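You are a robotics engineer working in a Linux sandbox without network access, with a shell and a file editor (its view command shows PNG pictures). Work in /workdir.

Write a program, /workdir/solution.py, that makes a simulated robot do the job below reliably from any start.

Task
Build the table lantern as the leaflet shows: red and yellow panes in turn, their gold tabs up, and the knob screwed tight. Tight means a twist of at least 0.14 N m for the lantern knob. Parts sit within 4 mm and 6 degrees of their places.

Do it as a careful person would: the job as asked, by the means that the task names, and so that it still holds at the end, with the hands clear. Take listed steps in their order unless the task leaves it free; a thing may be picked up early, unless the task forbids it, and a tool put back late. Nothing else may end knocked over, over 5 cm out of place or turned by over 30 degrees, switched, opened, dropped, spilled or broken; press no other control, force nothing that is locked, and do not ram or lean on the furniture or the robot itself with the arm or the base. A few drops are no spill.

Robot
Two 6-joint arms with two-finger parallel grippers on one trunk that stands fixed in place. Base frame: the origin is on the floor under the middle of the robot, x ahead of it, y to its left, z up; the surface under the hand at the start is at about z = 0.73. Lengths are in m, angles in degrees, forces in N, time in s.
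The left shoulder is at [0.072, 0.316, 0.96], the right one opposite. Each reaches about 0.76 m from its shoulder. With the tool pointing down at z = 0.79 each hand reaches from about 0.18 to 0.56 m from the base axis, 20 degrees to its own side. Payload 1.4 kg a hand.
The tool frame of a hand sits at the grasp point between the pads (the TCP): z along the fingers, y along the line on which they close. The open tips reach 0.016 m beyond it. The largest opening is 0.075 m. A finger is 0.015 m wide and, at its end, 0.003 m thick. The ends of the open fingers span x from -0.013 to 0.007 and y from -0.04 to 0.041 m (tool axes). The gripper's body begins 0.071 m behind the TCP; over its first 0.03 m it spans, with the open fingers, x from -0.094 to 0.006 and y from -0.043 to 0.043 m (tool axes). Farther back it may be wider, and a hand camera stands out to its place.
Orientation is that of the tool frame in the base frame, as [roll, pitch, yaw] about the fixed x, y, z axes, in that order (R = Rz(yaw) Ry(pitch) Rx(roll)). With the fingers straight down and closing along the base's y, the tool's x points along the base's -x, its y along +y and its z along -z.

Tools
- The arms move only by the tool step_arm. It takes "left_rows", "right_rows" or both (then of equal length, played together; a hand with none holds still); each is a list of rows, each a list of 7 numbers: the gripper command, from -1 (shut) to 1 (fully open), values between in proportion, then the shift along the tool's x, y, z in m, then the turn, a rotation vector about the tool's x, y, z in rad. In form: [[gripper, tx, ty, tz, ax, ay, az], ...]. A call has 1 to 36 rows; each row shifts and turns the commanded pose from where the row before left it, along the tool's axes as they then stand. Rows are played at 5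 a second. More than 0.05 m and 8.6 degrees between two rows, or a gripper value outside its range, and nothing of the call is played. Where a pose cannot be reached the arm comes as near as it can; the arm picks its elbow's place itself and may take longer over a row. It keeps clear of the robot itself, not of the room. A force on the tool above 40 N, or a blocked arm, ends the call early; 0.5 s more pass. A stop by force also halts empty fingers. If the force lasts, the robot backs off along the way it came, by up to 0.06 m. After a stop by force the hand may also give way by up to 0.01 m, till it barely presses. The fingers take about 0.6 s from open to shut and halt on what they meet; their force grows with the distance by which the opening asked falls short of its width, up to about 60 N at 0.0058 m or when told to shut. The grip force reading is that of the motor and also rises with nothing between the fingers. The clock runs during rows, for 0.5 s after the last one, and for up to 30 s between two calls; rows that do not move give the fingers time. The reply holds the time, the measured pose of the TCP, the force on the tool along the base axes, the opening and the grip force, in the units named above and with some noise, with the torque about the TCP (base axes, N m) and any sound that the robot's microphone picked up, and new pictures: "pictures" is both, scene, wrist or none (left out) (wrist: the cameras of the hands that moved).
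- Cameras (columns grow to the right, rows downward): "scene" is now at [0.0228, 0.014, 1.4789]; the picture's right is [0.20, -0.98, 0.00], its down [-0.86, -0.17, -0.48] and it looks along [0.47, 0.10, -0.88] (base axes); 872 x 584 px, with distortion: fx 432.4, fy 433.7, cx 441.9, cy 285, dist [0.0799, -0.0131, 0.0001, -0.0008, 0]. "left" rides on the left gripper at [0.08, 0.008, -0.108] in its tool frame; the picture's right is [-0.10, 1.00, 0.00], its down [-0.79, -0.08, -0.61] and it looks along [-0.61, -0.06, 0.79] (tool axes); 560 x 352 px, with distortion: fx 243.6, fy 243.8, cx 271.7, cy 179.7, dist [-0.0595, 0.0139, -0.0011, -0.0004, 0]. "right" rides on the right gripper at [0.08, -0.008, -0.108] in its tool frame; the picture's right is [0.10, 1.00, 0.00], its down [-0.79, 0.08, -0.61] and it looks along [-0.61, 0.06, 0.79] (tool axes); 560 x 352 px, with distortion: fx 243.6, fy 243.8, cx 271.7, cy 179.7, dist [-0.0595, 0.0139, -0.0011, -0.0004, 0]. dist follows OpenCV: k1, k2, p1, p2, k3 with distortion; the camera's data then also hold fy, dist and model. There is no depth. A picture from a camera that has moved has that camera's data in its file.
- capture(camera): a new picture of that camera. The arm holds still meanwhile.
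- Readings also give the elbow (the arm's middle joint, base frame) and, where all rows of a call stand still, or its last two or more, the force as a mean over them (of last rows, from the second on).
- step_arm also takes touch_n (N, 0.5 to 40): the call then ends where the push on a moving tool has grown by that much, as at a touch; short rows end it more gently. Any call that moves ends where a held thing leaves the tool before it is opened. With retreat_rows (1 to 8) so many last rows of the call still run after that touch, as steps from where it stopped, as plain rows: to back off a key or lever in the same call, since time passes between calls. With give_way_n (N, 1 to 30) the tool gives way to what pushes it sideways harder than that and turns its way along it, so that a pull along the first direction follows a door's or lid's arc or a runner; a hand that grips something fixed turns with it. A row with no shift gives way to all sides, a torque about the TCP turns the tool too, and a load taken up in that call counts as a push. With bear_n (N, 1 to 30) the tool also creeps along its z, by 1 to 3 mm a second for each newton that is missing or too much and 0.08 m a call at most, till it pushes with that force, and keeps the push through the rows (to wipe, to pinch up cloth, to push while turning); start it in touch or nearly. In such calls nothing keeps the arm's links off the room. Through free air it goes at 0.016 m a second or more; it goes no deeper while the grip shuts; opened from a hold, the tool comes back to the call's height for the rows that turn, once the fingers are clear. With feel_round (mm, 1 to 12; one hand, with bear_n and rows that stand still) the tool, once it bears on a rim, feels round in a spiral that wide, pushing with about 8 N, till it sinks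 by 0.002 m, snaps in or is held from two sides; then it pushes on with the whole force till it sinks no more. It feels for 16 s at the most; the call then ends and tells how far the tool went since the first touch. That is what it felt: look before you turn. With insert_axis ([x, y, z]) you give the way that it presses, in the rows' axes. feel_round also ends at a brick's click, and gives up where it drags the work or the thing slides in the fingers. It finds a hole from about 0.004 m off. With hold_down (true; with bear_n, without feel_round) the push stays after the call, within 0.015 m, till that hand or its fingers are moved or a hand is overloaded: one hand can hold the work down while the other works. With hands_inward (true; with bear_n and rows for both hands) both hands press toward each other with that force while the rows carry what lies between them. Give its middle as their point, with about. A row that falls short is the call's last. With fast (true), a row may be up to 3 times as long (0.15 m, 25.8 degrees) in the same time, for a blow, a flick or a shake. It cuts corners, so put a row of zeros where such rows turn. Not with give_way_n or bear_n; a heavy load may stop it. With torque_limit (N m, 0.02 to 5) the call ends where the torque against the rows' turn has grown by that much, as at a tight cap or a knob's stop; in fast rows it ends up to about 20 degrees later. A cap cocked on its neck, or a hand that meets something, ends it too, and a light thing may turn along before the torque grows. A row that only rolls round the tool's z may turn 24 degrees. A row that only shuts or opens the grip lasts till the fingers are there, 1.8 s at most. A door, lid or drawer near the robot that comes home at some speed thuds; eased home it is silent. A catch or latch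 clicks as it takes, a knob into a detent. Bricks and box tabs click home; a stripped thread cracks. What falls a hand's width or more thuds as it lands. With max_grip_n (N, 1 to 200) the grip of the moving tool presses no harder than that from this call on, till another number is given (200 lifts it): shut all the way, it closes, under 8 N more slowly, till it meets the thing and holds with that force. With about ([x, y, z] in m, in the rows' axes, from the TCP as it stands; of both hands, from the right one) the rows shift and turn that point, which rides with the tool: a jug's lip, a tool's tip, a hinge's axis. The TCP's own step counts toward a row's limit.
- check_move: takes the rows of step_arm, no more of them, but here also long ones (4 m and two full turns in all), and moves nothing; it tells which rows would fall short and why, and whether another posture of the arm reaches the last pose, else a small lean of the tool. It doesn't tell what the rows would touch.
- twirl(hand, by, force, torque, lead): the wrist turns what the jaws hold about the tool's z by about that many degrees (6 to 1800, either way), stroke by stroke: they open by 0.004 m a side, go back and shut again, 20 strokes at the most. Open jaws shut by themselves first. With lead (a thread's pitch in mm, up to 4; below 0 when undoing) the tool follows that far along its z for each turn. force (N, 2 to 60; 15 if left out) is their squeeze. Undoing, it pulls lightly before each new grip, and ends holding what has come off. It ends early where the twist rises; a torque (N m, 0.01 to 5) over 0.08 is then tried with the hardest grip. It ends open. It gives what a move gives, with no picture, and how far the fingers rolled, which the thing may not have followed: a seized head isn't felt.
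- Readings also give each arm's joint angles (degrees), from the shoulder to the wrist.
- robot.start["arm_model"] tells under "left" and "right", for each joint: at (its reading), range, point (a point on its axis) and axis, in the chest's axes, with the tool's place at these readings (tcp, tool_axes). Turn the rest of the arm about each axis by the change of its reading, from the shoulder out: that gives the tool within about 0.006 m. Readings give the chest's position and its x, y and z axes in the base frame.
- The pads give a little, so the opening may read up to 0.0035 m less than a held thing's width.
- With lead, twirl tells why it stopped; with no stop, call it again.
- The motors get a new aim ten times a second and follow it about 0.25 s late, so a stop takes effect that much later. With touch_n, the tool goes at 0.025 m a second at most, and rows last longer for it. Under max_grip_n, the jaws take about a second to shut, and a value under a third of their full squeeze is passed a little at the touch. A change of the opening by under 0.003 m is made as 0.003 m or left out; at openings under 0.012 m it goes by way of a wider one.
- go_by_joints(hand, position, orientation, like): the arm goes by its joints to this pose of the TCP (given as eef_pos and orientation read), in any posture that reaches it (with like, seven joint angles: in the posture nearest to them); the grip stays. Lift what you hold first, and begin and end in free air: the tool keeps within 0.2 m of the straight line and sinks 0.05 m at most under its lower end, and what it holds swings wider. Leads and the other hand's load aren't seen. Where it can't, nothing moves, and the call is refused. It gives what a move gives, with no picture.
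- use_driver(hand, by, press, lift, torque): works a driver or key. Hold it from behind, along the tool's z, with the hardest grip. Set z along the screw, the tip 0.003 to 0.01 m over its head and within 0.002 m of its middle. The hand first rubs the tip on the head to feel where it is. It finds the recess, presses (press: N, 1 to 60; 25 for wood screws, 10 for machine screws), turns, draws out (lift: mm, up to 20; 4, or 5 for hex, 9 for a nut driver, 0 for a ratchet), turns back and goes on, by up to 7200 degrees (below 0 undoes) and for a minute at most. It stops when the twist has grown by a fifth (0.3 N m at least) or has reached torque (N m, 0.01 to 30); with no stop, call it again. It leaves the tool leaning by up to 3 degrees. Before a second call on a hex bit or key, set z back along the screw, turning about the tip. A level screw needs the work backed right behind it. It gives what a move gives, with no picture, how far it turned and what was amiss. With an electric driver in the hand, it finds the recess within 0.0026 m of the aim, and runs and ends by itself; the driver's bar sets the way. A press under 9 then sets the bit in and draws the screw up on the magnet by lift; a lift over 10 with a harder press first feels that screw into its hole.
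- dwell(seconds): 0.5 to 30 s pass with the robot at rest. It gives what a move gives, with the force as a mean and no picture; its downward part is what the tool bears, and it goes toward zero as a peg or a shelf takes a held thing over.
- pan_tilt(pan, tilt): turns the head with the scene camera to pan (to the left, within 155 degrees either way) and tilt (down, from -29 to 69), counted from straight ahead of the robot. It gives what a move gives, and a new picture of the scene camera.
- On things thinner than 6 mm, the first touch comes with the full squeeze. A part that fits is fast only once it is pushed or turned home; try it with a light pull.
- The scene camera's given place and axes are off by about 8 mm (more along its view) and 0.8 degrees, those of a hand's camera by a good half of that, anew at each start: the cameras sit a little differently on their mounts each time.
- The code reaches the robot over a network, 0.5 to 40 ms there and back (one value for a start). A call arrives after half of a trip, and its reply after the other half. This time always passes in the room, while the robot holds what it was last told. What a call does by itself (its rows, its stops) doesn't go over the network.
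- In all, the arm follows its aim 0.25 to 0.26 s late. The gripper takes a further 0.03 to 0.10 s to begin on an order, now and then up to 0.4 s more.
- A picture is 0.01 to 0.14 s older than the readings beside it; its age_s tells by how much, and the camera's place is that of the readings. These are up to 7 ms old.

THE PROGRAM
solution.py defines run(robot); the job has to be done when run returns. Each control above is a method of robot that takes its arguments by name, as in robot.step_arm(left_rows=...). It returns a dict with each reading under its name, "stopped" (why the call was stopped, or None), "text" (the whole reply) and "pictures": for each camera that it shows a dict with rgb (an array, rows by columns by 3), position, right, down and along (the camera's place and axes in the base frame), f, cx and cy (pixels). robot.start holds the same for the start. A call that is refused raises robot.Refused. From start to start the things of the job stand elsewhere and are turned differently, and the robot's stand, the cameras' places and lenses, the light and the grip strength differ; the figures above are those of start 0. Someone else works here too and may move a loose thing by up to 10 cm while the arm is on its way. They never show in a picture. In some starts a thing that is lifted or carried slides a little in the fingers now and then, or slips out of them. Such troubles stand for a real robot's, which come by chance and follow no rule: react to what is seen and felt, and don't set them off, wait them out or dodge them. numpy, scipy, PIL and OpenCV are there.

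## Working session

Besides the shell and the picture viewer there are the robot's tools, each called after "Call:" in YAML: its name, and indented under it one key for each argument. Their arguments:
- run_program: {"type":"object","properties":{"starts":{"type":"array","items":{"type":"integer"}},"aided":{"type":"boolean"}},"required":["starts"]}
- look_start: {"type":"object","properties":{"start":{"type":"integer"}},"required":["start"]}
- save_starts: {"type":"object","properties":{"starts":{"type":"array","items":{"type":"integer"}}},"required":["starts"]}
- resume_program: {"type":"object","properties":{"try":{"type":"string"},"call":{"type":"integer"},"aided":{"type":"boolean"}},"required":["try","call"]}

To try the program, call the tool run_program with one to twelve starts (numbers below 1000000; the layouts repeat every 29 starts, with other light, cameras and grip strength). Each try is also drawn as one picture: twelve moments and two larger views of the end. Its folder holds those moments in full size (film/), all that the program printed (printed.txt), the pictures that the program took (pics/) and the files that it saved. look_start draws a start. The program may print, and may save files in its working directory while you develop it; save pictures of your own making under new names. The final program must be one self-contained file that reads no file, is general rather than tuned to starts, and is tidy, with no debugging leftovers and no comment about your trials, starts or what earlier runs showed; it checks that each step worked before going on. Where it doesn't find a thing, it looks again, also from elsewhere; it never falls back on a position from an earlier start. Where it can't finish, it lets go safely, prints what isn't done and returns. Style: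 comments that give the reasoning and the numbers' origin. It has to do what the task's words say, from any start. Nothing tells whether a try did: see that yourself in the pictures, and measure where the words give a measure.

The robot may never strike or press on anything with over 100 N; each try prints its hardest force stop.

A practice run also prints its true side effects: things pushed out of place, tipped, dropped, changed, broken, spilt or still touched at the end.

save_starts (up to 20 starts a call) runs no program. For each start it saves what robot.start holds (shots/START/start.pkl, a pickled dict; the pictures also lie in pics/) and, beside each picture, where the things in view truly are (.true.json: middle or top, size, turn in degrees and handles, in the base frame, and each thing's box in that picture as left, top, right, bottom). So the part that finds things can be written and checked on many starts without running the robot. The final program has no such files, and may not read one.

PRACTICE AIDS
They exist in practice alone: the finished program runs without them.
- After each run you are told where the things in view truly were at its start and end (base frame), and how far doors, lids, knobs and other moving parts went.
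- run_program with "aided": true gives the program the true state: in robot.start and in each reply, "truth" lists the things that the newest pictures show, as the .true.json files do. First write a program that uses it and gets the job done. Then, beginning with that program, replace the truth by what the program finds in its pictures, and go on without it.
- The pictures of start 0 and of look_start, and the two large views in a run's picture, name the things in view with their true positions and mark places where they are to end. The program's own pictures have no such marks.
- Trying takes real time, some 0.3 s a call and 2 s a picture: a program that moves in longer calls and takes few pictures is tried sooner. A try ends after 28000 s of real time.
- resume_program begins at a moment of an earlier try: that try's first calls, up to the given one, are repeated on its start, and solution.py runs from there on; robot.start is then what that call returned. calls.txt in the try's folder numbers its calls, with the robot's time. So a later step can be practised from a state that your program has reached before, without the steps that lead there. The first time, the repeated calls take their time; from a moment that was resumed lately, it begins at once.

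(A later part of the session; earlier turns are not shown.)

View /workdir/view/a.png

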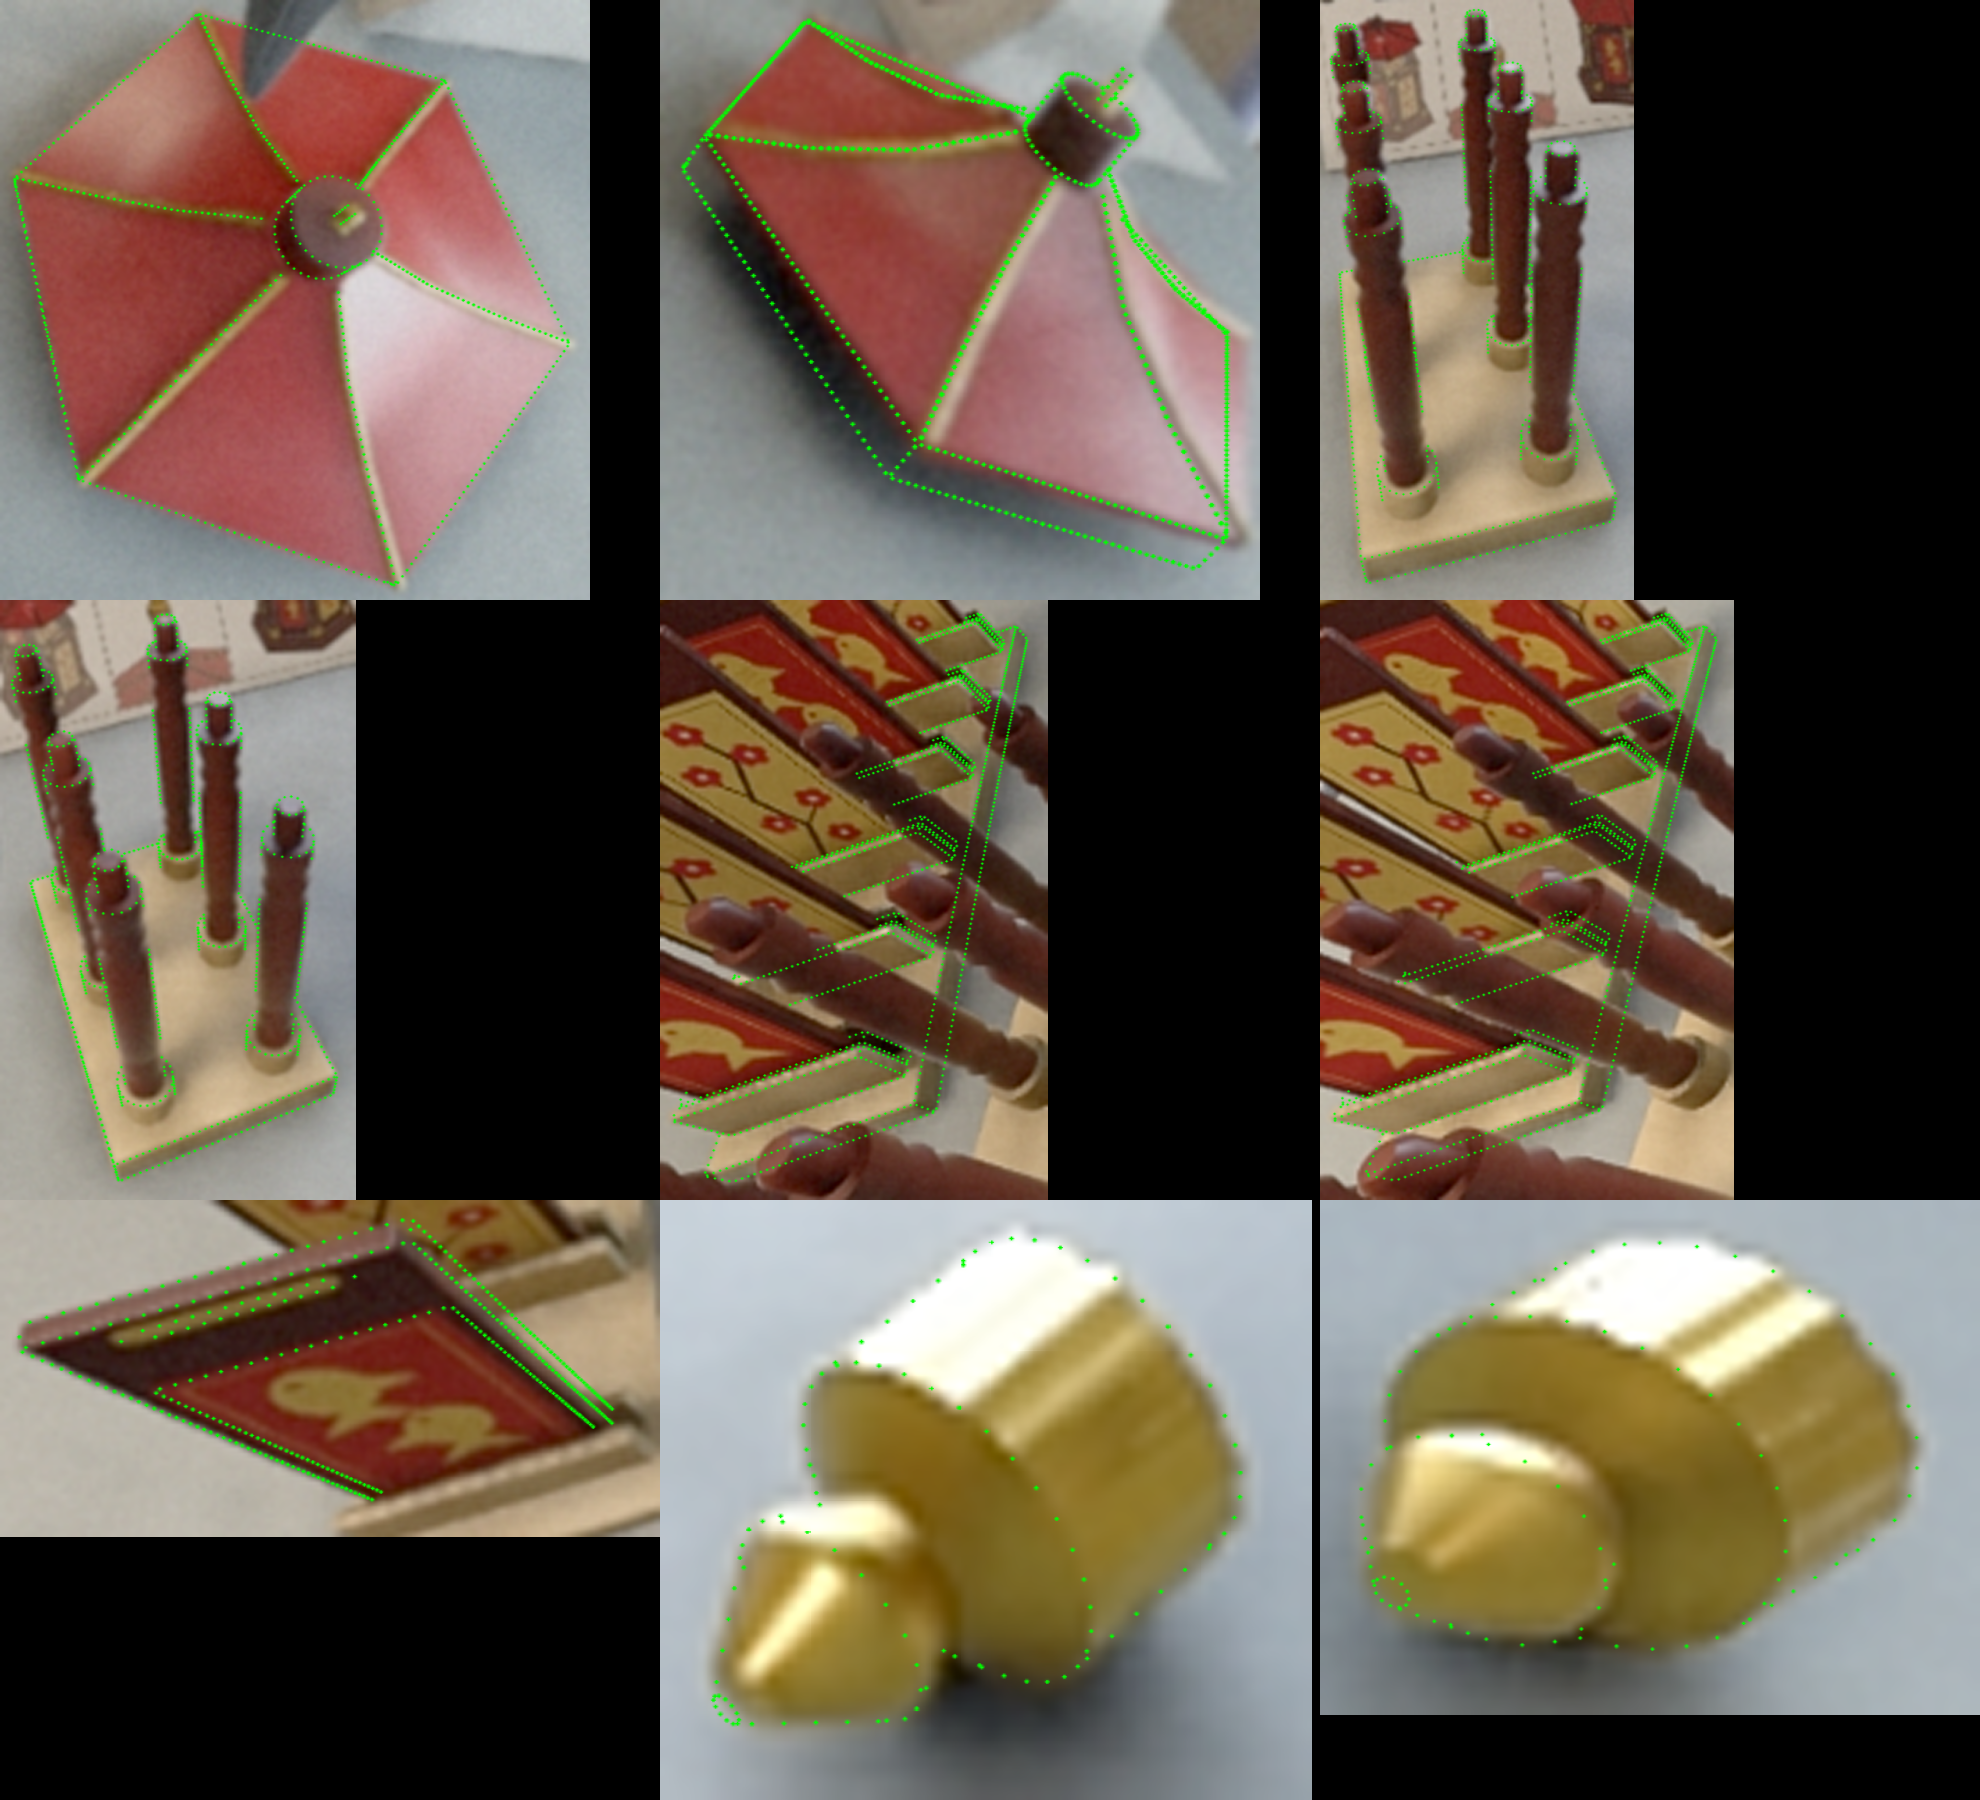

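```bash
cd /workdir && ls -la . src dev runs && cat src/a_head.py src/b_shape.py src/d_view.py
```

```text
.:
total 48
drwxr-xr-x  9 agent agent 4096 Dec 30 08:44 .
drwxr-xr-x 22 root  root  4096 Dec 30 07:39 ..
drwxr-xr-x  2 agent agent 4096 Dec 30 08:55 dev
drwxr-xr-x  2 agent agent 4096 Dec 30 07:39 pics
drwxr-xr-x  6 agent agent 4096 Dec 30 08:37 runs
drwxr-xr-x 31 agent agent 4096 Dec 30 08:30 shots
-rw-r--r--  1 agent agent 6220 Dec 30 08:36 solution.py
drwxr-xr-x  2 agent agent 4096 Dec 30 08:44 src
drwxr-xr-x  3 agent agent 4096 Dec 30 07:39 start0
drwxr-xr-x  2 agent agent 4096 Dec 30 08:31 view

dev:
total 129732
drwxr-xr-x 2 agent agent     4096 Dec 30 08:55 .
drwxr-xr-x 9 agent agent     4096 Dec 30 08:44 ..
-rw-r--r-- 1 agent agent     4107 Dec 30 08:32 base.py
-rw-r--r-- 1 agent agent      208 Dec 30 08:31 crop.py
-rw-r--r-- 1 agent agent     1157 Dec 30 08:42 fric.py
-rw-r--r-- 1 agent agent     1936 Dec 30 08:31 kin.py
-rw-r--r-- 1 agent agent     4014 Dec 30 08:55 models.py
-rw-r--r-- 1 agent agent      711 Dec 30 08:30 mont.py
-rw-r--r-- 1 agent agent 26961773 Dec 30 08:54 pnp_004_start4.pkl
-rw-r--r-- 1 agent agent 52895534 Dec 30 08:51 pnp_005_start27.pkl
-rw-r--r-- 1 agent agent 52892769 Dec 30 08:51 pnp_005_start28.pkl
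-rw-r--r-- 1 agent agent     6459 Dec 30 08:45 shapefit.py
-rw-r--r-- 1 agent agent     1090 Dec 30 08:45 t1.pkl
-rw-r--r-- 1 agent agent     1820 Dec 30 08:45 t1.py
-rw-r--r-- 1 agent agent     2558 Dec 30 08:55 t10.py
-rw-r--r-- 1 agent agent     1088 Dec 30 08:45 t2.py
-rw-r--r-- 1 agent agent     1334 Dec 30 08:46 t3.py
-rw-r--r-- 1 agent agent     3280 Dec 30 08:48 t4.py
-rw-r--r-- 1 agent agent      751 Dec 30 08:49 t5.py
-rw-r--r-- 1 agent agent     1381 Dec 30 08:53 t6.py
-rw-r--r-- 1 agent agent     3268 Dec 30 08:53 t7.py
-rw-r--r-- 1 agent agent     1913 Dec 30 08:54 t8.py
-rw-r--r-- 1 agent agent      984 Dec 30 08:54 t9.py

runs:
total 24
drwxr-xr-x 6 agent agent 4096 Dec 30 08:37 .
drwxr-xr-x 9 agent agent 4096 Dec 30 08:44 ..
drwxr-xr-x 3 agent agent 4096 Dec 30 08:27 002_start1
drwxr-xr-x 4 agent agent 4096 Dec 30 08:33 004_start4
drwxr-xr-x 4 agent agent 4096 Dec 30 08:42 005_start27
drwxr-xr-x 4 agent agent 4096 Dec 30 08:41 005_start28

src:
total 28
drwxr-xr-x 2 agent agent 4096 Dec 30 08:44 .
drwxr-xr-x 9 agent agent 4096 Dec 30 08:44 ..
-rw-r--r-- 1 agent agent 1546 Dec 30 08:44 a_head.py
-rw-r--r-- 1 agent agent 4751 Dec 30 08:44 b_shape.py
-rw-r--r-- 1 agent agent 6507 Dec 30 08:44 d_view.py
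import cv2
import numpy as np
from scipy.spatial import ConvexHull
from scipy.spatial.transform import Rotation

MM = 0.001
DEG = np.pi / 180
EYE = np.eye(4)
X, Y, Z = np.eye(3)


# ---------------------------------------------------------------- rigid motions

def rot(vector):
    """Rotation matrix of a rotation vector (Rodrigues)."""
    return cv2.Rodrigues(np.asarray(vector, float))[0]


def rotvec(matrix):
    return Rotation.from_matrix(matrix[:3, :3]).as_rotvec()


def pose(place=(0, 0, 0), turn=None):
    """4 x 4 pose from a place and a rotation (matrix or rotation vector)."""
    T = np.eye(4)
    T[:3, 3] = place
    if turn is not None:
        T[:3, :3] = turn if np.ndim(turn) == 2 else rot(turn)
    return T


def inv(T):
    return pose(-T[:3, :3].T @ T[:3, 3], T[:3, :3].T)


def apply(T, points):
    return np.asarray(points) @ T[:3, :3].T + T[:3, 3]


def nudge(T, step):
    """T shifted and turned by a small step given in its own axes."""
    return T @ pose(step[:3], step[3:])


def gap_between(A, B):
    """Shift and turn, in the outer axes, that take pose A to pose B."""
    return np.r_[B[:3, 3] - A[:3, 3], rotvec(B[:3, :3] @ A[:3, :3].T)]


def unit(v):
    return v / np.linalg.norm(v, axis=-1, keepdims=True)


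def heading(angle):
    return np.array([np.cos(angle), np.sin(angle), 0.0])


def yaw_of(T):
    return np.arctan2(T[1, 0], T[0, 0])


def tilt_of(T):
    return np.arccos(np.clip(T[2, 2], -1, 1))


def wrap(angle, period=2 * np.pi):
    return (angle + period / 2) % period - period / 2


# ---------------------------------------------------------------- shapes

class Shape:
    """A rigid thing: the edges that show in a picture, and convex solids that hide and collide."""

    SPACING = 2.5 * MM      # between edge points: 2 to 4 pixels in a hand camera

    def __init__(self):
        self.points = np.zeros((0, 3))
        self.tangents = np.zeros((0, 3))
        self.lathes = []
        self.planes = np.zeros((0, 4))
        self.first_plane = []
        self.corners = np.zeros((0, 3))

    def add_edges(self, points, tangents, at):
        self.points = np.vstack([self.points, apply(at, points)])
        self.tangents = np.vstack([self.tangents, tangents @ at[:3, :3].T])

    def line(self, a, b, at=EYE):
        a, b = np.asarray(a, float), np.asarray(b, float)
        count = max(1, int(np.linalg.norm(b - a) / self.SPACING))
        share = (np.arange(count)[:, None] + 0.5) / count
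        self.add_edges(a + share * (b - a), np.tile(unit(b - a), (count, 1)), at)

    def loop(self, corners, at=EYE):
        for a, b in zip(corners, np.roll(corners, -1, axis=0)):
            self.line(a, b, at)

    def circle(self, radius, z, at=EYE):
        angle = np.linspace(0, 2 * np.pi, max(12, int(2 * np.pi * radius / self.SPACING)), endpoint=False)
        c, s = np.cos(angle), np.sin(angle)
        self.add_edges(np.c_[radius * c, radius * s, z + 0 * c], np.c_[-s, c, 0 * c], at)

    def solid(self, corners, at=EYE):
        corners = apply(at, corners)
        planes = np.unique(ConvexHull(corners).equations.round(6), axis=0)
        self.first_plane.append(len(self.planes))
        self.planes = np.vstack([self.planes, planes])
        self.corners = np.vstack([self.corners, corners])

    def prism(self, outline, z0, z1, at=EYE, edges=True):
        low, high = (np.c_[outline, np.full(len(outline), z)] for z in (z0, z1))
        self.solid(np.vstack([low, high]), at)
        if edges:
            self.loop(low, at)
            self.loop(high, at)
            for a, b in zip(low, high):
                self.line(a, b, at)

    def lathe(self, profile, at=EYE):
        """A convex turned body from (radius, z) pairs; its outline depends on the view."""
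        self.solid(np.vstack([np.c_[polygon(r, 10), np.full(10, z)] for r, z in profile]), at)
        for (r0, z0), (r1, z1) in zip(profile, profile[1:]):
            count = max(1, int(np.hypot(r1 - r0, z1 - z0) / self.SPACING))
            share = (np.arange(count) + 0.5) / count
            self.lathes.append((at, r0 + share * (r1 - r0), z0 + share * (z1 - z0), (r1 - r0) / (z1 - z0)))

    def edges(self, eye):
        """All edge points and their tangents as seen from a place in the shape's own frame."""
        points, tangents = [self.points], [self.tangents]
        for at, r, z, slope in self.lathes:
            e = apply(inv(at), eye)
            # On the outline the surface normal (cos a, sin a, -slope) is square to the line of sight.
            cosine = (r + slope * (e[2] - z)) / max(np.hypot(e[0], e[1]), 1e-6)
            ok = np.abs(cosine) < 1
            for side in (-1, 1):
                a = np.arctan2(e[1], e[0]) + side * np.arccos(cosine[ok])
                c, s = np.cos(a), np.sin(a)
                points.append(apply(at, np.c_[r[ok] * c, r[ok] * s, z[ok]]))
                tangents.append(unit(np.c_[slope * c, slope * s, 1 + 0 * c]) @ at[:3, :3].T)
        return np.vstack(points), np.vstack(tangents)

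    def hides(self, points, eye, grow):
        """Which of the lines from the points to the eye pass through the shape, grown by so much."""
        if not self.first_plane:
            return np.zeros(len(points), bool)
        normals, offsets = self.planes[:, :3], self.planes[:, 3] - grow
        start = (points @ normals.T + offsets).astype(np.float32)
        change = (normals @ eye + offsets).astype(np.float32) - start
        crossing = -start / np.where(np.abs(change) < 1e-9, 1e-9, change)
        enter = np.maximum.reduceat(np.where(change < 0, crossing, 0), self.first_plane, axis=1)
        leave = np.minimum.reduceat(np.where(change >= 0, crossing, 1), self.first_plane, axis=1)
        return (np.maximum(enter, 0) < np.minimum(leave, 1)).any(axis=1)

    def distance(self, points):
        """A lower bound of each point's distance from the shape; below 0 inside it."""
        heights = points @ self.planes[:, :3].T + self.planes[:, 3]
        return np.maximum.reduceat(heights, self.first_plane, axis=1).min(axis=1)


def polygon(radius, count=6):
    angle = np.arange(count) * 2 * np.pi / count
    return radius * np.c_[np.cos(angle), np.sin(angle)]


def rectangle(length, width):
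    return np.array([[1, 1], [-1, 1], [-1, -1], [1, -1]]) * [length / 2, width / 2]


# ---------------------------------------------------------------- pictures

class View:
    """One picture, with its lens and the edge maps that shapes are matched against."""

    BINS = 8                # edge directions told apart in the coarse search

    def __init__(self, picture):
        self.rgb = picture['rgb'].astype(np.float32) / 255
        self.height, self.width = self.rgb.shape[:2]
        self.focal = np.array([picture['f'], picture.get('fy', picture['f'])])
        self.centre = np.array([picture['cx'], picture['cy']])
        self.dist = np.asarray(picture.get('dist', np.zeros(5)), float)
        axes = np.c_[picture['right'], picture['down'], picture['along']]
        self.read = pose(picture['position'], Rotation.from_matrix(axes).as_matrix())
        # Edges are located in the picture as it is, but their strength counts against the
        # brightness around them, so that dark wood in shadow weighs like a lit table.
        self.smooth = cv2.GaussianBlur(self.rgb, (0, 0), 0.6)
        self.level = np.sqrt(cv2.GaussianBlur(self.rgb.max(axis=2), (0, 0), 2.0) + 0.05)
        self.maps = {}

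    def project(self, points):
        """Pixels of points given in the camera's frame."""
        x, y = np.moveaxis(points[..., :2] / np.maximum(points[..., 2:], 0.01), -1, 0)
        k1, k2, p1, p2, k3 = self.dist
        r2 = np.minimum(x * x + y * y, 3.0)     # the lens formula holds only inside the picture
        radial = 1 + r2 * (k1 + r2 * (k2 + r2 * k3))
        u = x * radial + 2 * p1 * x * y + p2 * (r2 + 2 * x * x)
        v = y * radial + 2 * p2 * x * y + p1 * (r2 + 2 * y * y)
        return np.stack([u, v], axis=-1) * self.focal + self.centre

    def rays(self, pixels):
        """Lines of sight (z = 1) of pixels."""
        matrix = np.array([[self.focal[0], 0, self.centre[0]], [0, self.focal[1], self.centre[1]], [0, 0, 1]])
        flat = cv2.undistortPoints(np.asarray(pixels, float).reshape(-1, 1, 2), matrix, self.dist)[:, 0]
        return np.c_[flat, np.ones(len(flat))]

    def inside(self, pixels, margin=3):
        return ((pixels > margin) & (pixels < [self.width - 1 - margin, self.height - 1 - margin])).all(axis=-1)

    @staticmethod
    def sample(image, pixels):
        """Image values at a table (rows x columns x 2) of pixels."""
        return cv2.remap(image, pixels.astype(np.float32), None, cv2.INTER_LINEAR, borderMode=cv2.BORDER_REPLICATE)

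    def edge_map(self, reach):
        """For each direction, how well an edge runs within about `reach` pixels of each pixel."""
        if reach not in self.maps:
            gx, gy = (cv2.Sobel(self.smooth, cv2.CV_32F, *order, scale=1 / 8) for order in ((1, 0), (0, 1)))
            xx, xy, yy = ((a * b).sum(axis=2) / self.level ** 2 for a, b in ((gx, gx), (gx, gy), (gy, gy)))
            layers = []
            for angle in np.arange(self.BINS) * np.pi / self.BINS:
                c, s = np.cos(angle), np.sin(angle)
                across = np.maximum(c * c * xx + 2 * c * s * xy + s * s * yy, 0)
                layer = (across / (xx + yy + 1e-6)) ** 3 * across / (across + 0.08 ** 2)
                if reach > 1:
                    disc = cv2.getStructuringElement(cv2.MORPH_ELLIPSE, (reach | 1, reach | 1))
                    layer = cv2.dilate(layer.astype(np.float32), disc)
                layer = cv2.GaussianBlur(layer.astype(np.float32), (0, 0), 0.6 * reach)
                # Clutter has edges everywhere; taking off part of the local mean keeps it from attracting.
                layer -= 0.5 * cv2.GaussianBlur(layer, (0, 0), 2 * reach + 3)
                layer[[0, -1]] = layer[:, [0, -1]] = 0
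                layers.append(layer)
            self.maps[reach] = np.array(layers)
        return self.maps[reach]

    def edge_score(self, pixels, normals, reach):
        """Edge-map values at the pixels, for edges with these normals."""
        layer = np.rint(np.arctan2(normals[..., 1], normals[..., 0]) * self.BINS / np.pi).astype(int) % self.BINS
        column = np.clip(pixels[..., 0] + 0.5, 0, self.width - 1).astype(int)
        row = np.clip(pixels[..., 1] + 0.5, 0, self.height - 1).astype(int)
        return self.edge_map(reach)[layer, row, column]

    def nearest_edges(self, pixels, normals, reach):
        """Signed distance along each normal to the likeliest edge, and a weight (0: none there)."""
        step = 0.5
        steps = np.arange(-reach - 1.5, reach + 1.51, step)
        along = normals[:, ::-1] * [1, -1]
        line = pixels[:, None] + steps[None, :, None] * normals[:, None]
        profile = sum(self.sample(self.smooth, line + t * along[:, None]) for t in (-1, 0, 1)) / 3
        slope = np.linalg.norm(profile[:, 2:] - profile[:, :-2], axis=2) / self.sample(self.level, pixels[:, None])
        before, middle, after = slope[:, :-2], slope[:, 1:-1], slope[:, 2:]
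        steps = steps[2:-2]
        merit = middle * ((middle >= before) & (middle > after)) * np.exp(-0.5 * (steps / (0.6 * reach)) ** 2)
        best = (np.arange(len(pixels)), merit.argmax(axis=1))
        bend = np.minimum(before[best] - 2 * middle[best] + after[best], -1e-9)
        distance = steps[best[1]] + step * np.clip(0.5 * (before[best] - after[best]) / bend, -0.5, 0.5)
        # Grain alone gives slopes up to about 0.02.
        weight = np.clip((middle[best] - 0.02) / 0.08, 0, 1) * (merit[best] > 0)
        return distance, weight


def visible_edges(view, shape, T, hiders):
    """The edge points of a shape at T (camera frame) that show: points, tangents in its own frame.

    hiders lists (shape, pose in the camera frame, margin) of all else that may be in the way.
    """
    eye = inv(T)[:3, 3]
    points, tangents = shape.edges(eye)
    seen = apply(T, points)
    keep = (seen[:, 2] > 0.03) & view.inside(view.project(seen))
    points, tangents = points[keep], tangents[keep]
    for other, place, margin in [(shape, T, -0.3 * MM)] + hiders:
        back = inv(place)
        keep = ~other.hides(apply(back @ T, points), back[:3, 3], margin)
        points, tangents = points[keep], tangents[keep]
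    return points, tangents


def edge_pixels(view, T, points, tangents):
    """Pixels, picture normals and foreshortening (pixels per edge point) of edge points."""
    pixels = view.project(apply(T, points))
    along = view.project(apply(T, points + 0.1 * Shape.SPACING * tangents)) - pixels
    length = np.linalg.norm(along, axis=1) + 1e-9
    return pixels, along[:, ::-1] * [1, -1] / length[:, None], 10 * length
```

```bash
cd /workdir && cat dev/base.py dev/kin.py dev/models.py
```

```text
import numpy as np, pickle, time
from scipy.spatial.transform import Rotation as Rot
np.set_printoptions(precision=4,suppress=True,linewidth=150)
def rv(v): return Rot.from_rotvec(v).as_matrix()
def pose(R,p):
    T=np.eye(4); T[:3,:3]=R; T[:3,3]=p; return T
def inv(T): return pose(T[:3,:3].T,-T[:3,:3].T@T[:3,3])
def read_pose(r,h): return pose(Rot.from_euler('xyz',r[h+'_orientation'],degrees=True).as_matrix(),r[h+'_eef_pos'])
IDX=[0,1,3,4,5,6]
DOWN=np.diag([-1.,1,-1])
def tool(p,yaw=0,pitch=0,side=0):
    return pose(rv([0,0,np.radians(yaw)])@rv([np.radians(side),0,0])@rv([0,-np.radians(pitch),0])@DOWN,p)
class Kin:
    def __init__(s,start,h):
        m=start['arm_model'][h]
        s.at=np.radians(m['at'])[IDX]; s.rng=np.radians(m['range'])[IDX]
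        s.pt=np.array(m['point'])[IDX]+start['chest position']
        a=np.array(m['axis'])[IDX]; s.ax=a/np.linalg.norm(a,axis=1)[:,None]
        s.T0=pose(Rot.from_matrix(np.array(m['tool_axes']).T).as_matrix(),np.array(m['tcp'])+start['chest position'])
    def fk(s,q,jac=False):
        T=np.eye(4); P=[];A=[]
        for i in range(6):
            P.append(T[:3,:3]@s.pt[i]+T[:3,3]);A.append(T[:3,:3]@s.ax[i])
            R=rv(s.ax[i]*(q[i]-s.at[i])); T=T@pose(R,s.pt[i]-R@s.pt[i])
        T=T@s.T0
        if not jac: return T
        P=np.array(P);A=np.array(A)
        return T,np.vstack([np.cross(A,T[:3,3]-P).T,A.T]),P,A
    def ik(s,T,q=None):
        q=s.at.copy() if q is None else q.copy()
        for it in range(60):
            C,J,_,_=s.fk(q,True)
            e=np.r_[T[:3,3]-C[:3,3],Rot.from_matrix(T[:3,:3]@C[:3,:3].T).as_rotvec()]
            if np.abs(e).max()<1e-5: break
            d=np.linalg.solve(J.T@J+1e-4*np.eye(6),J.T@e); d*=min(1,0.4/np.abs(d).max())
            q=np.clip(q+d,s.rng[:,0],s.rng[:,1])
        return q,np.abs(e).max()
class Bot:
    def __init__(s,robot):
        s.r=robot; s.last=robot.start; s.log=[('start',{},robot.start)]
        s.kin={h:Kin(robot.start,h) for h in ('left','right')}
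        s.cmd={h:read_pose(robot.start,h) for h in s.kin}
        s.grip={h:1.0 for h in s.kin}
    def call(s,name,**kw):
        r=getattr(s.r,name)(**kw); s.log.append((name,kw,r))
        if 'left_eef_pos' in r: s.last=r
        if r.get('stopped'): print('  stopped:',r['stopped'])
        return r
    def q(s,h): return np.radians(s.last[h+'_joint angles'])[IDX]
    def rows(s,h,path,g):
        out=[];C=s.cmd[h]
        for T in path:
            D=inv(C)@T; out.append([float(g),*map(float,D[:3,3]),*map(float,Rot.from_matrix(D[:3,:3]).as_rotvec())]); C=T
        return out
    def play(s,h,path,g=None,**kw):
        if g is not None: s.grip[h]=g
        for i in range(0,len(path),36):
            part=path[i:i+36]
            r=s.call('step_arm',**{h+'_rows':s.rows(h,part,s.grip[h])},**kw)
            s.cmd[h]=part[-1]
            if r['stopped']: s.cmd[h]=read_pose(r,h); break
        M=read_pose(r,h); D=inv(s.cmd[h])@M
        print(len(s.log)-1,h,'err mm',((M[:3,3]-s.cmd[h][:3,3])*1000).round(1),'deg',np.degrees(Rot.from_matrix(M[:3,:3]@s.cmd[h][:3,:3].T).as_rotvec()).round(2),'F',r[h+'_contact_force'],'gap',r[h+'_finger_gap'],'q',np.degrees(s.q(h)).round(1))
        return r
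    def line(s,h,T,step=0.03,ang=6,**kw):
        C=s.cmd[h]; w=Rot.from_matrix(T[:3,:3]@C[:3,:3].T).as_rotvec(); d=T[:3,3]-C[:3,3]
        n=max(1,int(np.ceil(max(np.linalg.norm(d)/step,np.degrees(np.linalg.norm(w))/ang))))
        return s.play(h,[pose(rv(w*k/n)@C[:3,:3],C[:3,3]+d*k/n) for k in range(1,n+1)],**kw)
    def joints(s,h,q,**kw):
        k=s.kin[h]; q0=k.ik(s.cmd[h],s.q(h))[0]
        n=1
        while True:
            path=[k.fk(q0+(q-q0)*i/n) for i in range(1,n+1)]
            R=np.array(s.rows(h,path,0))
            if np.linalg.norm(R[:,1:4],axis=1).max()<0.04 and np.linalg.norm(R[:,4:],axis=1).max()<0.13: break
            n+=1
        return s.play(h,path,**kw)
    def go(s,h,T,**kw):
        q,e=s.kin[h].ik(T,s.q(h))
        if e>1e-3: print('UNREACHABLE',e,np.degrees(q)); return
        return s.joints(h,q,**kw)
    def save(s): pickle.dump(s.log,open('log.pkl','wb'))
import numpy as np, pickle
from scipy.spatial.transform import Rotation as Rot
def rv(v): return Rot.from_rotvec(v).as_matrix()
def pose(R,p):
    T=np.eye(4); T[:3,:3]=R; T[:3,3]=p; return T
def inv(T): return pose(T[:3,:3].T,-T[:3,:3].T@T[:3,3])
def read_pose(r,h): return pose(Rot.from_euler('xyz',r[h+'_orientation'],degrees=True).as_matrix(),r[h+'_eef_pos'])
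IDX=[0,1,3,4,5,6]
class Kin:
    def __init__(s,start,h):
        m=start['arm_model'][h]
        s.at=np.radians(m['at'])[IDX]; s.rng=np.radians(m['range'])[IDX]
        s.pt=np.array(m['point'])[IDX]+start['chest position']
        a=np.array(m['axis'])[IDX]; s.ax=a/np.linalg.norm(a,axis=1)[:,None]
        s.T0=pose(Rot.from_matrix(np.array(m['tool_axes']).T).as_matrix(),np.array(m['tcp'])+start['chest position'])
    def fk(s,q,jac=False):
        T=np.eye(4); P=[];A=[]
        for i in range(6):
            P.append(T[:3,:3]@s.pt[i]+T[:3,3]);A.append(T[:3,:3]@s.ax[i])
            R=rv(s.ax[i]*(q[i]-s.at[i])); T=T@pose(R,s.pt[i]-R@s.pt[i])
        T=T@s.T0
        if not jac: return T
        P=np.array(P);A=np.array(A)
        return T,np.vstack([np.cross(A,T[:3,3]-P).T,A.T]),P,A
    def ik(s,T,q=None):
        q=s.at.copy() if q is None else q.copy()
        for it in range(60):
            C,J,_,_=s.fk(q,True)
            e=np.r_[T[:3,3]-C[:3,3],Rot.from_matrix(T[:3,:3]@C[:3,:3].T).as_rotvec()]
            if np.abs(e).max()<1e-5: break
            d=np.linalg.solve(J.T@J+1e-4*np.eye(6),J.T@e); d*=min(1,0.4/np.abs(d).max())
            q=np.clip(q+d,s.rng[:,0],s.rng[:,1])
        return q,np.abs(e).max()
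if __name__=='__main__':
    np.set_printoptions(precision=4,suppress=True,linewidth=150)
    for s in [0,1,5]:
        d=pickle.load(open(f'shots/{s}/start.pkl','rb'))
        for h in ['left','right']:
            k=Kin(d,h)
            T,J,P,A=k.fk(np.radians([0,0,90,0,90,0]),True)
            print(s,h); print(np.c_[P,A]); print(T[:3])
AP=85*np.cos(30*DEG)
def side(k): a=(k*60+30)*DEG; return pose(heading(a)*AP*MM,[0,0,a])
def crown(ro=11.08,ri=5.1,h=11.7,a=3.2,b=4.95,c=10.95,ch=2,L=37):
    s=Shape()
    for k in range(6):
        at=pose(heading(k*60*DEG)*85*MM)
        s.lathe([(ro*MM,0),(ro*MM,h*MM)],at); s.circle(ro*MM,h*MM,at); s.circle(ri*MM,h*MM,at); s.circle(ro*MM,0,at)
        for sg in (-1,1):
            prof=[(a,0),(a,h-ch),(b,h),(c,h),(c,0)]
            s.solid(np.array([(sg*x,y,z) for x,z in prof for y in(-L,L)])*MM,side(k))
            for x,z in [(a,0),(b,h),(c,h),(c,0)]: s.line(np.array([sg*x,-31,z])*MM,np.array([sg*x,31,z])*MM,side(k))
    return s
def foot(R1=112,h0=2.3,h1=11.8,hb=16.5,R2=106.1,h2=26.2,ro=11.08,a=3,b=5.8,c=8.3,hr=37.3,co=24.7,ch=38):
    s=Shape()
    s.prism(polygon(R1*MM),h0*MM,h1*MM); s.prism(polygon(R2*MM),hb*MM,h2*MM)
    s.lathe([(co*MM,h2*MM),(co*MM,ch*MM)]); s.circle(co*MM,ch*MM)
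    for k in range(6):
        at=pose(heading(k*60*DEG)*85*MM)
        s.lathe([(ro*MM,h2*MM),(ro*MM,40*MM)],at); s.circle(ro*MM,40*MM,at)
        for sg in (-1,1):
            prof=[(a,h2),(a,hr-2),(b,hr),(c,hr),(c,h2)]
            s.solid(np.array([(sg*x,y,z) for x,z in prof for y in(-34,34)])*MM,side(k))
            for x,z in [(b,hr),(c,hr),(c,h2)]: s.line(np.array([sg*x,-31,z])*MM,np.array([sg*x,31,z])*MM,side(k))
    return s

import inspect
def defaults(f): return {k:v.default for k,v in inspect.signature(f).parameters.items()}
def roof(R=108,z0=12,z1=15,za=24,zb=40,zc=63,rb=14,zt=85,rs=2.5,w=1.6,lift=1):
    s=Shape()
    s.prism(polygon(R*MM),z0*MM,z1*MM)
    prof=[(R,z1),(76,za),(46,zb),(18,zc)]
    for (r0,a),(r1,b) in zip(prof,prof[1:]):
        s.solid(np.vstack([np.c_[polygon(r0*MM),np.full(6,a*MM)],np.c_[polygon(r1*MM),np.full(6,b*MM)]])-[0,0,.001])
        for k in range(6):
            for y in (-w,w): s.line(np.array([r0,y,a+lift])*MM,np.array([r1,y,b+lift])*MM,pose([0,0,0],[0,0,k*60*DEG]))
    s.lathe([(rb*MM,zc*MM),(rb*MM,zt*MM)]); s.circle(rb*MM,zt*MM); s.circle(rb*MM,zc*MM); s.lathe([(rs*MM,zt*MM),(rs*MM,99*MM)])
    return s
def knob(r=14.5,h=20,rn=5,zn=27,rf=7.7,zf=33,rt=1.5,zt=45):
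    s=Shape()
    s.lathe([(r*MM,0),(r*MM,h*MM),(rn*MM,zn*MM)]); s.circle(r*MM,0); s.circle(r*MM,h*MM)
    s.lathe([(rn*MM,zn*MM),(rf*MM,zf*MM),(rt*MM,zt*MM)]); s.circle(rf*MM,zf*MM);  s.circle(rt*MM,zt*MM)
    return s
def post(rp=4.6,r=8,zs=128,zt=141,zb=13):
    s=Shape()
    s.lathe([(rp*MM,0),(rp*MM,zb*MM)]); s.lathe([(rp*MM,zs*MM),(rp*MM,zt*MM)]); s.circle(rp*MM-.0005,zt*MM); s.circle(r*MM,zs*MM); s.circle(r*MM,zb*MM)
    for a,b in [(zb,23),(42,99),(118,zs)]: s.lathe([(r*MM,a*MM),(r*MM,b*MM)])
    s.solid(np.vstack([np.c_[polygon(7*MM,8),np.full(8,z*MM)] for z in (zb,zs)]))
    return s
def stand(L=160,W=100,h=18,rc=11,hc=33,px=55,py=54,rp=4.6,r=8,zs=128,zt=141):
    s=Shape(); s.prism(rectangle(L*MM,W*MM),0,h*MM)
    for i in (-1,0,1):
        for j in (-.5,.5):
            at=pose([i*px*MM,j*py*MM,0]); s.lathe([(rc*MM,h*MM),(rc*MM,hc*MM)],at); s.circle(rc*MM,hc*MM,at)
            at=at@pose([0,0,.02]); s.lathe([(rp*MM,zs*MM),(rp*MM,zt*MM)],at); s.circle(rp*MM-.0005,zt*MM,at); s.circle(r*MM,zs*MM,at)
            for a,b in [(13,23),(42,99),(118,zs)]: s.lathe([(r*MM,a*MM),(r*MM,b*MM)],at)
            s.solid(np.vstack([np.c_[polygon(7*MM,8),np.full(8,z*MM)] for z in (13,zs)]),at)
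    return s
def pane(W=60,t=4,H=153,tw=40,tz=143,th=8,pz=120,pw=52,pb=8):
    s=Shape(); s.prism(rectangle(W*MM,t*MM),0,H*MM)
    for y in (-t/2,t/2):
        f=lambda x,z: np.array([x,y*1.1,z])*MM
        for z in (tz-th/2,tz+th/2): s.line(f(-tw/2+3,z),f(tw/2-3,z))
        for sg in (-1,1): s.line(f(sg*tw/2,tz-1.3),f(sg*tw/2,tz+1.3)); s.line(f(sg*pw/2,20),f(sg*pw/2,pz))
        s.line(f(-pw/2,pz),f(pw/2,pz))
    return s
def rack(L=290,W=90,h=14,w=76,a=3,b=7,hw=34,p=50):
    s=Shape(); s.prism(rectangle(W*MM,L*MM),0,h*MM)
    for i in range(6):
        for sg in (-1,1): s.prism(rectangle(w*MM,(b-a)*MM),h*MM,hw*MM,pose([0,((i-2.5)*p+sg*(a+b)/2)*MM,0]))
    return s
```

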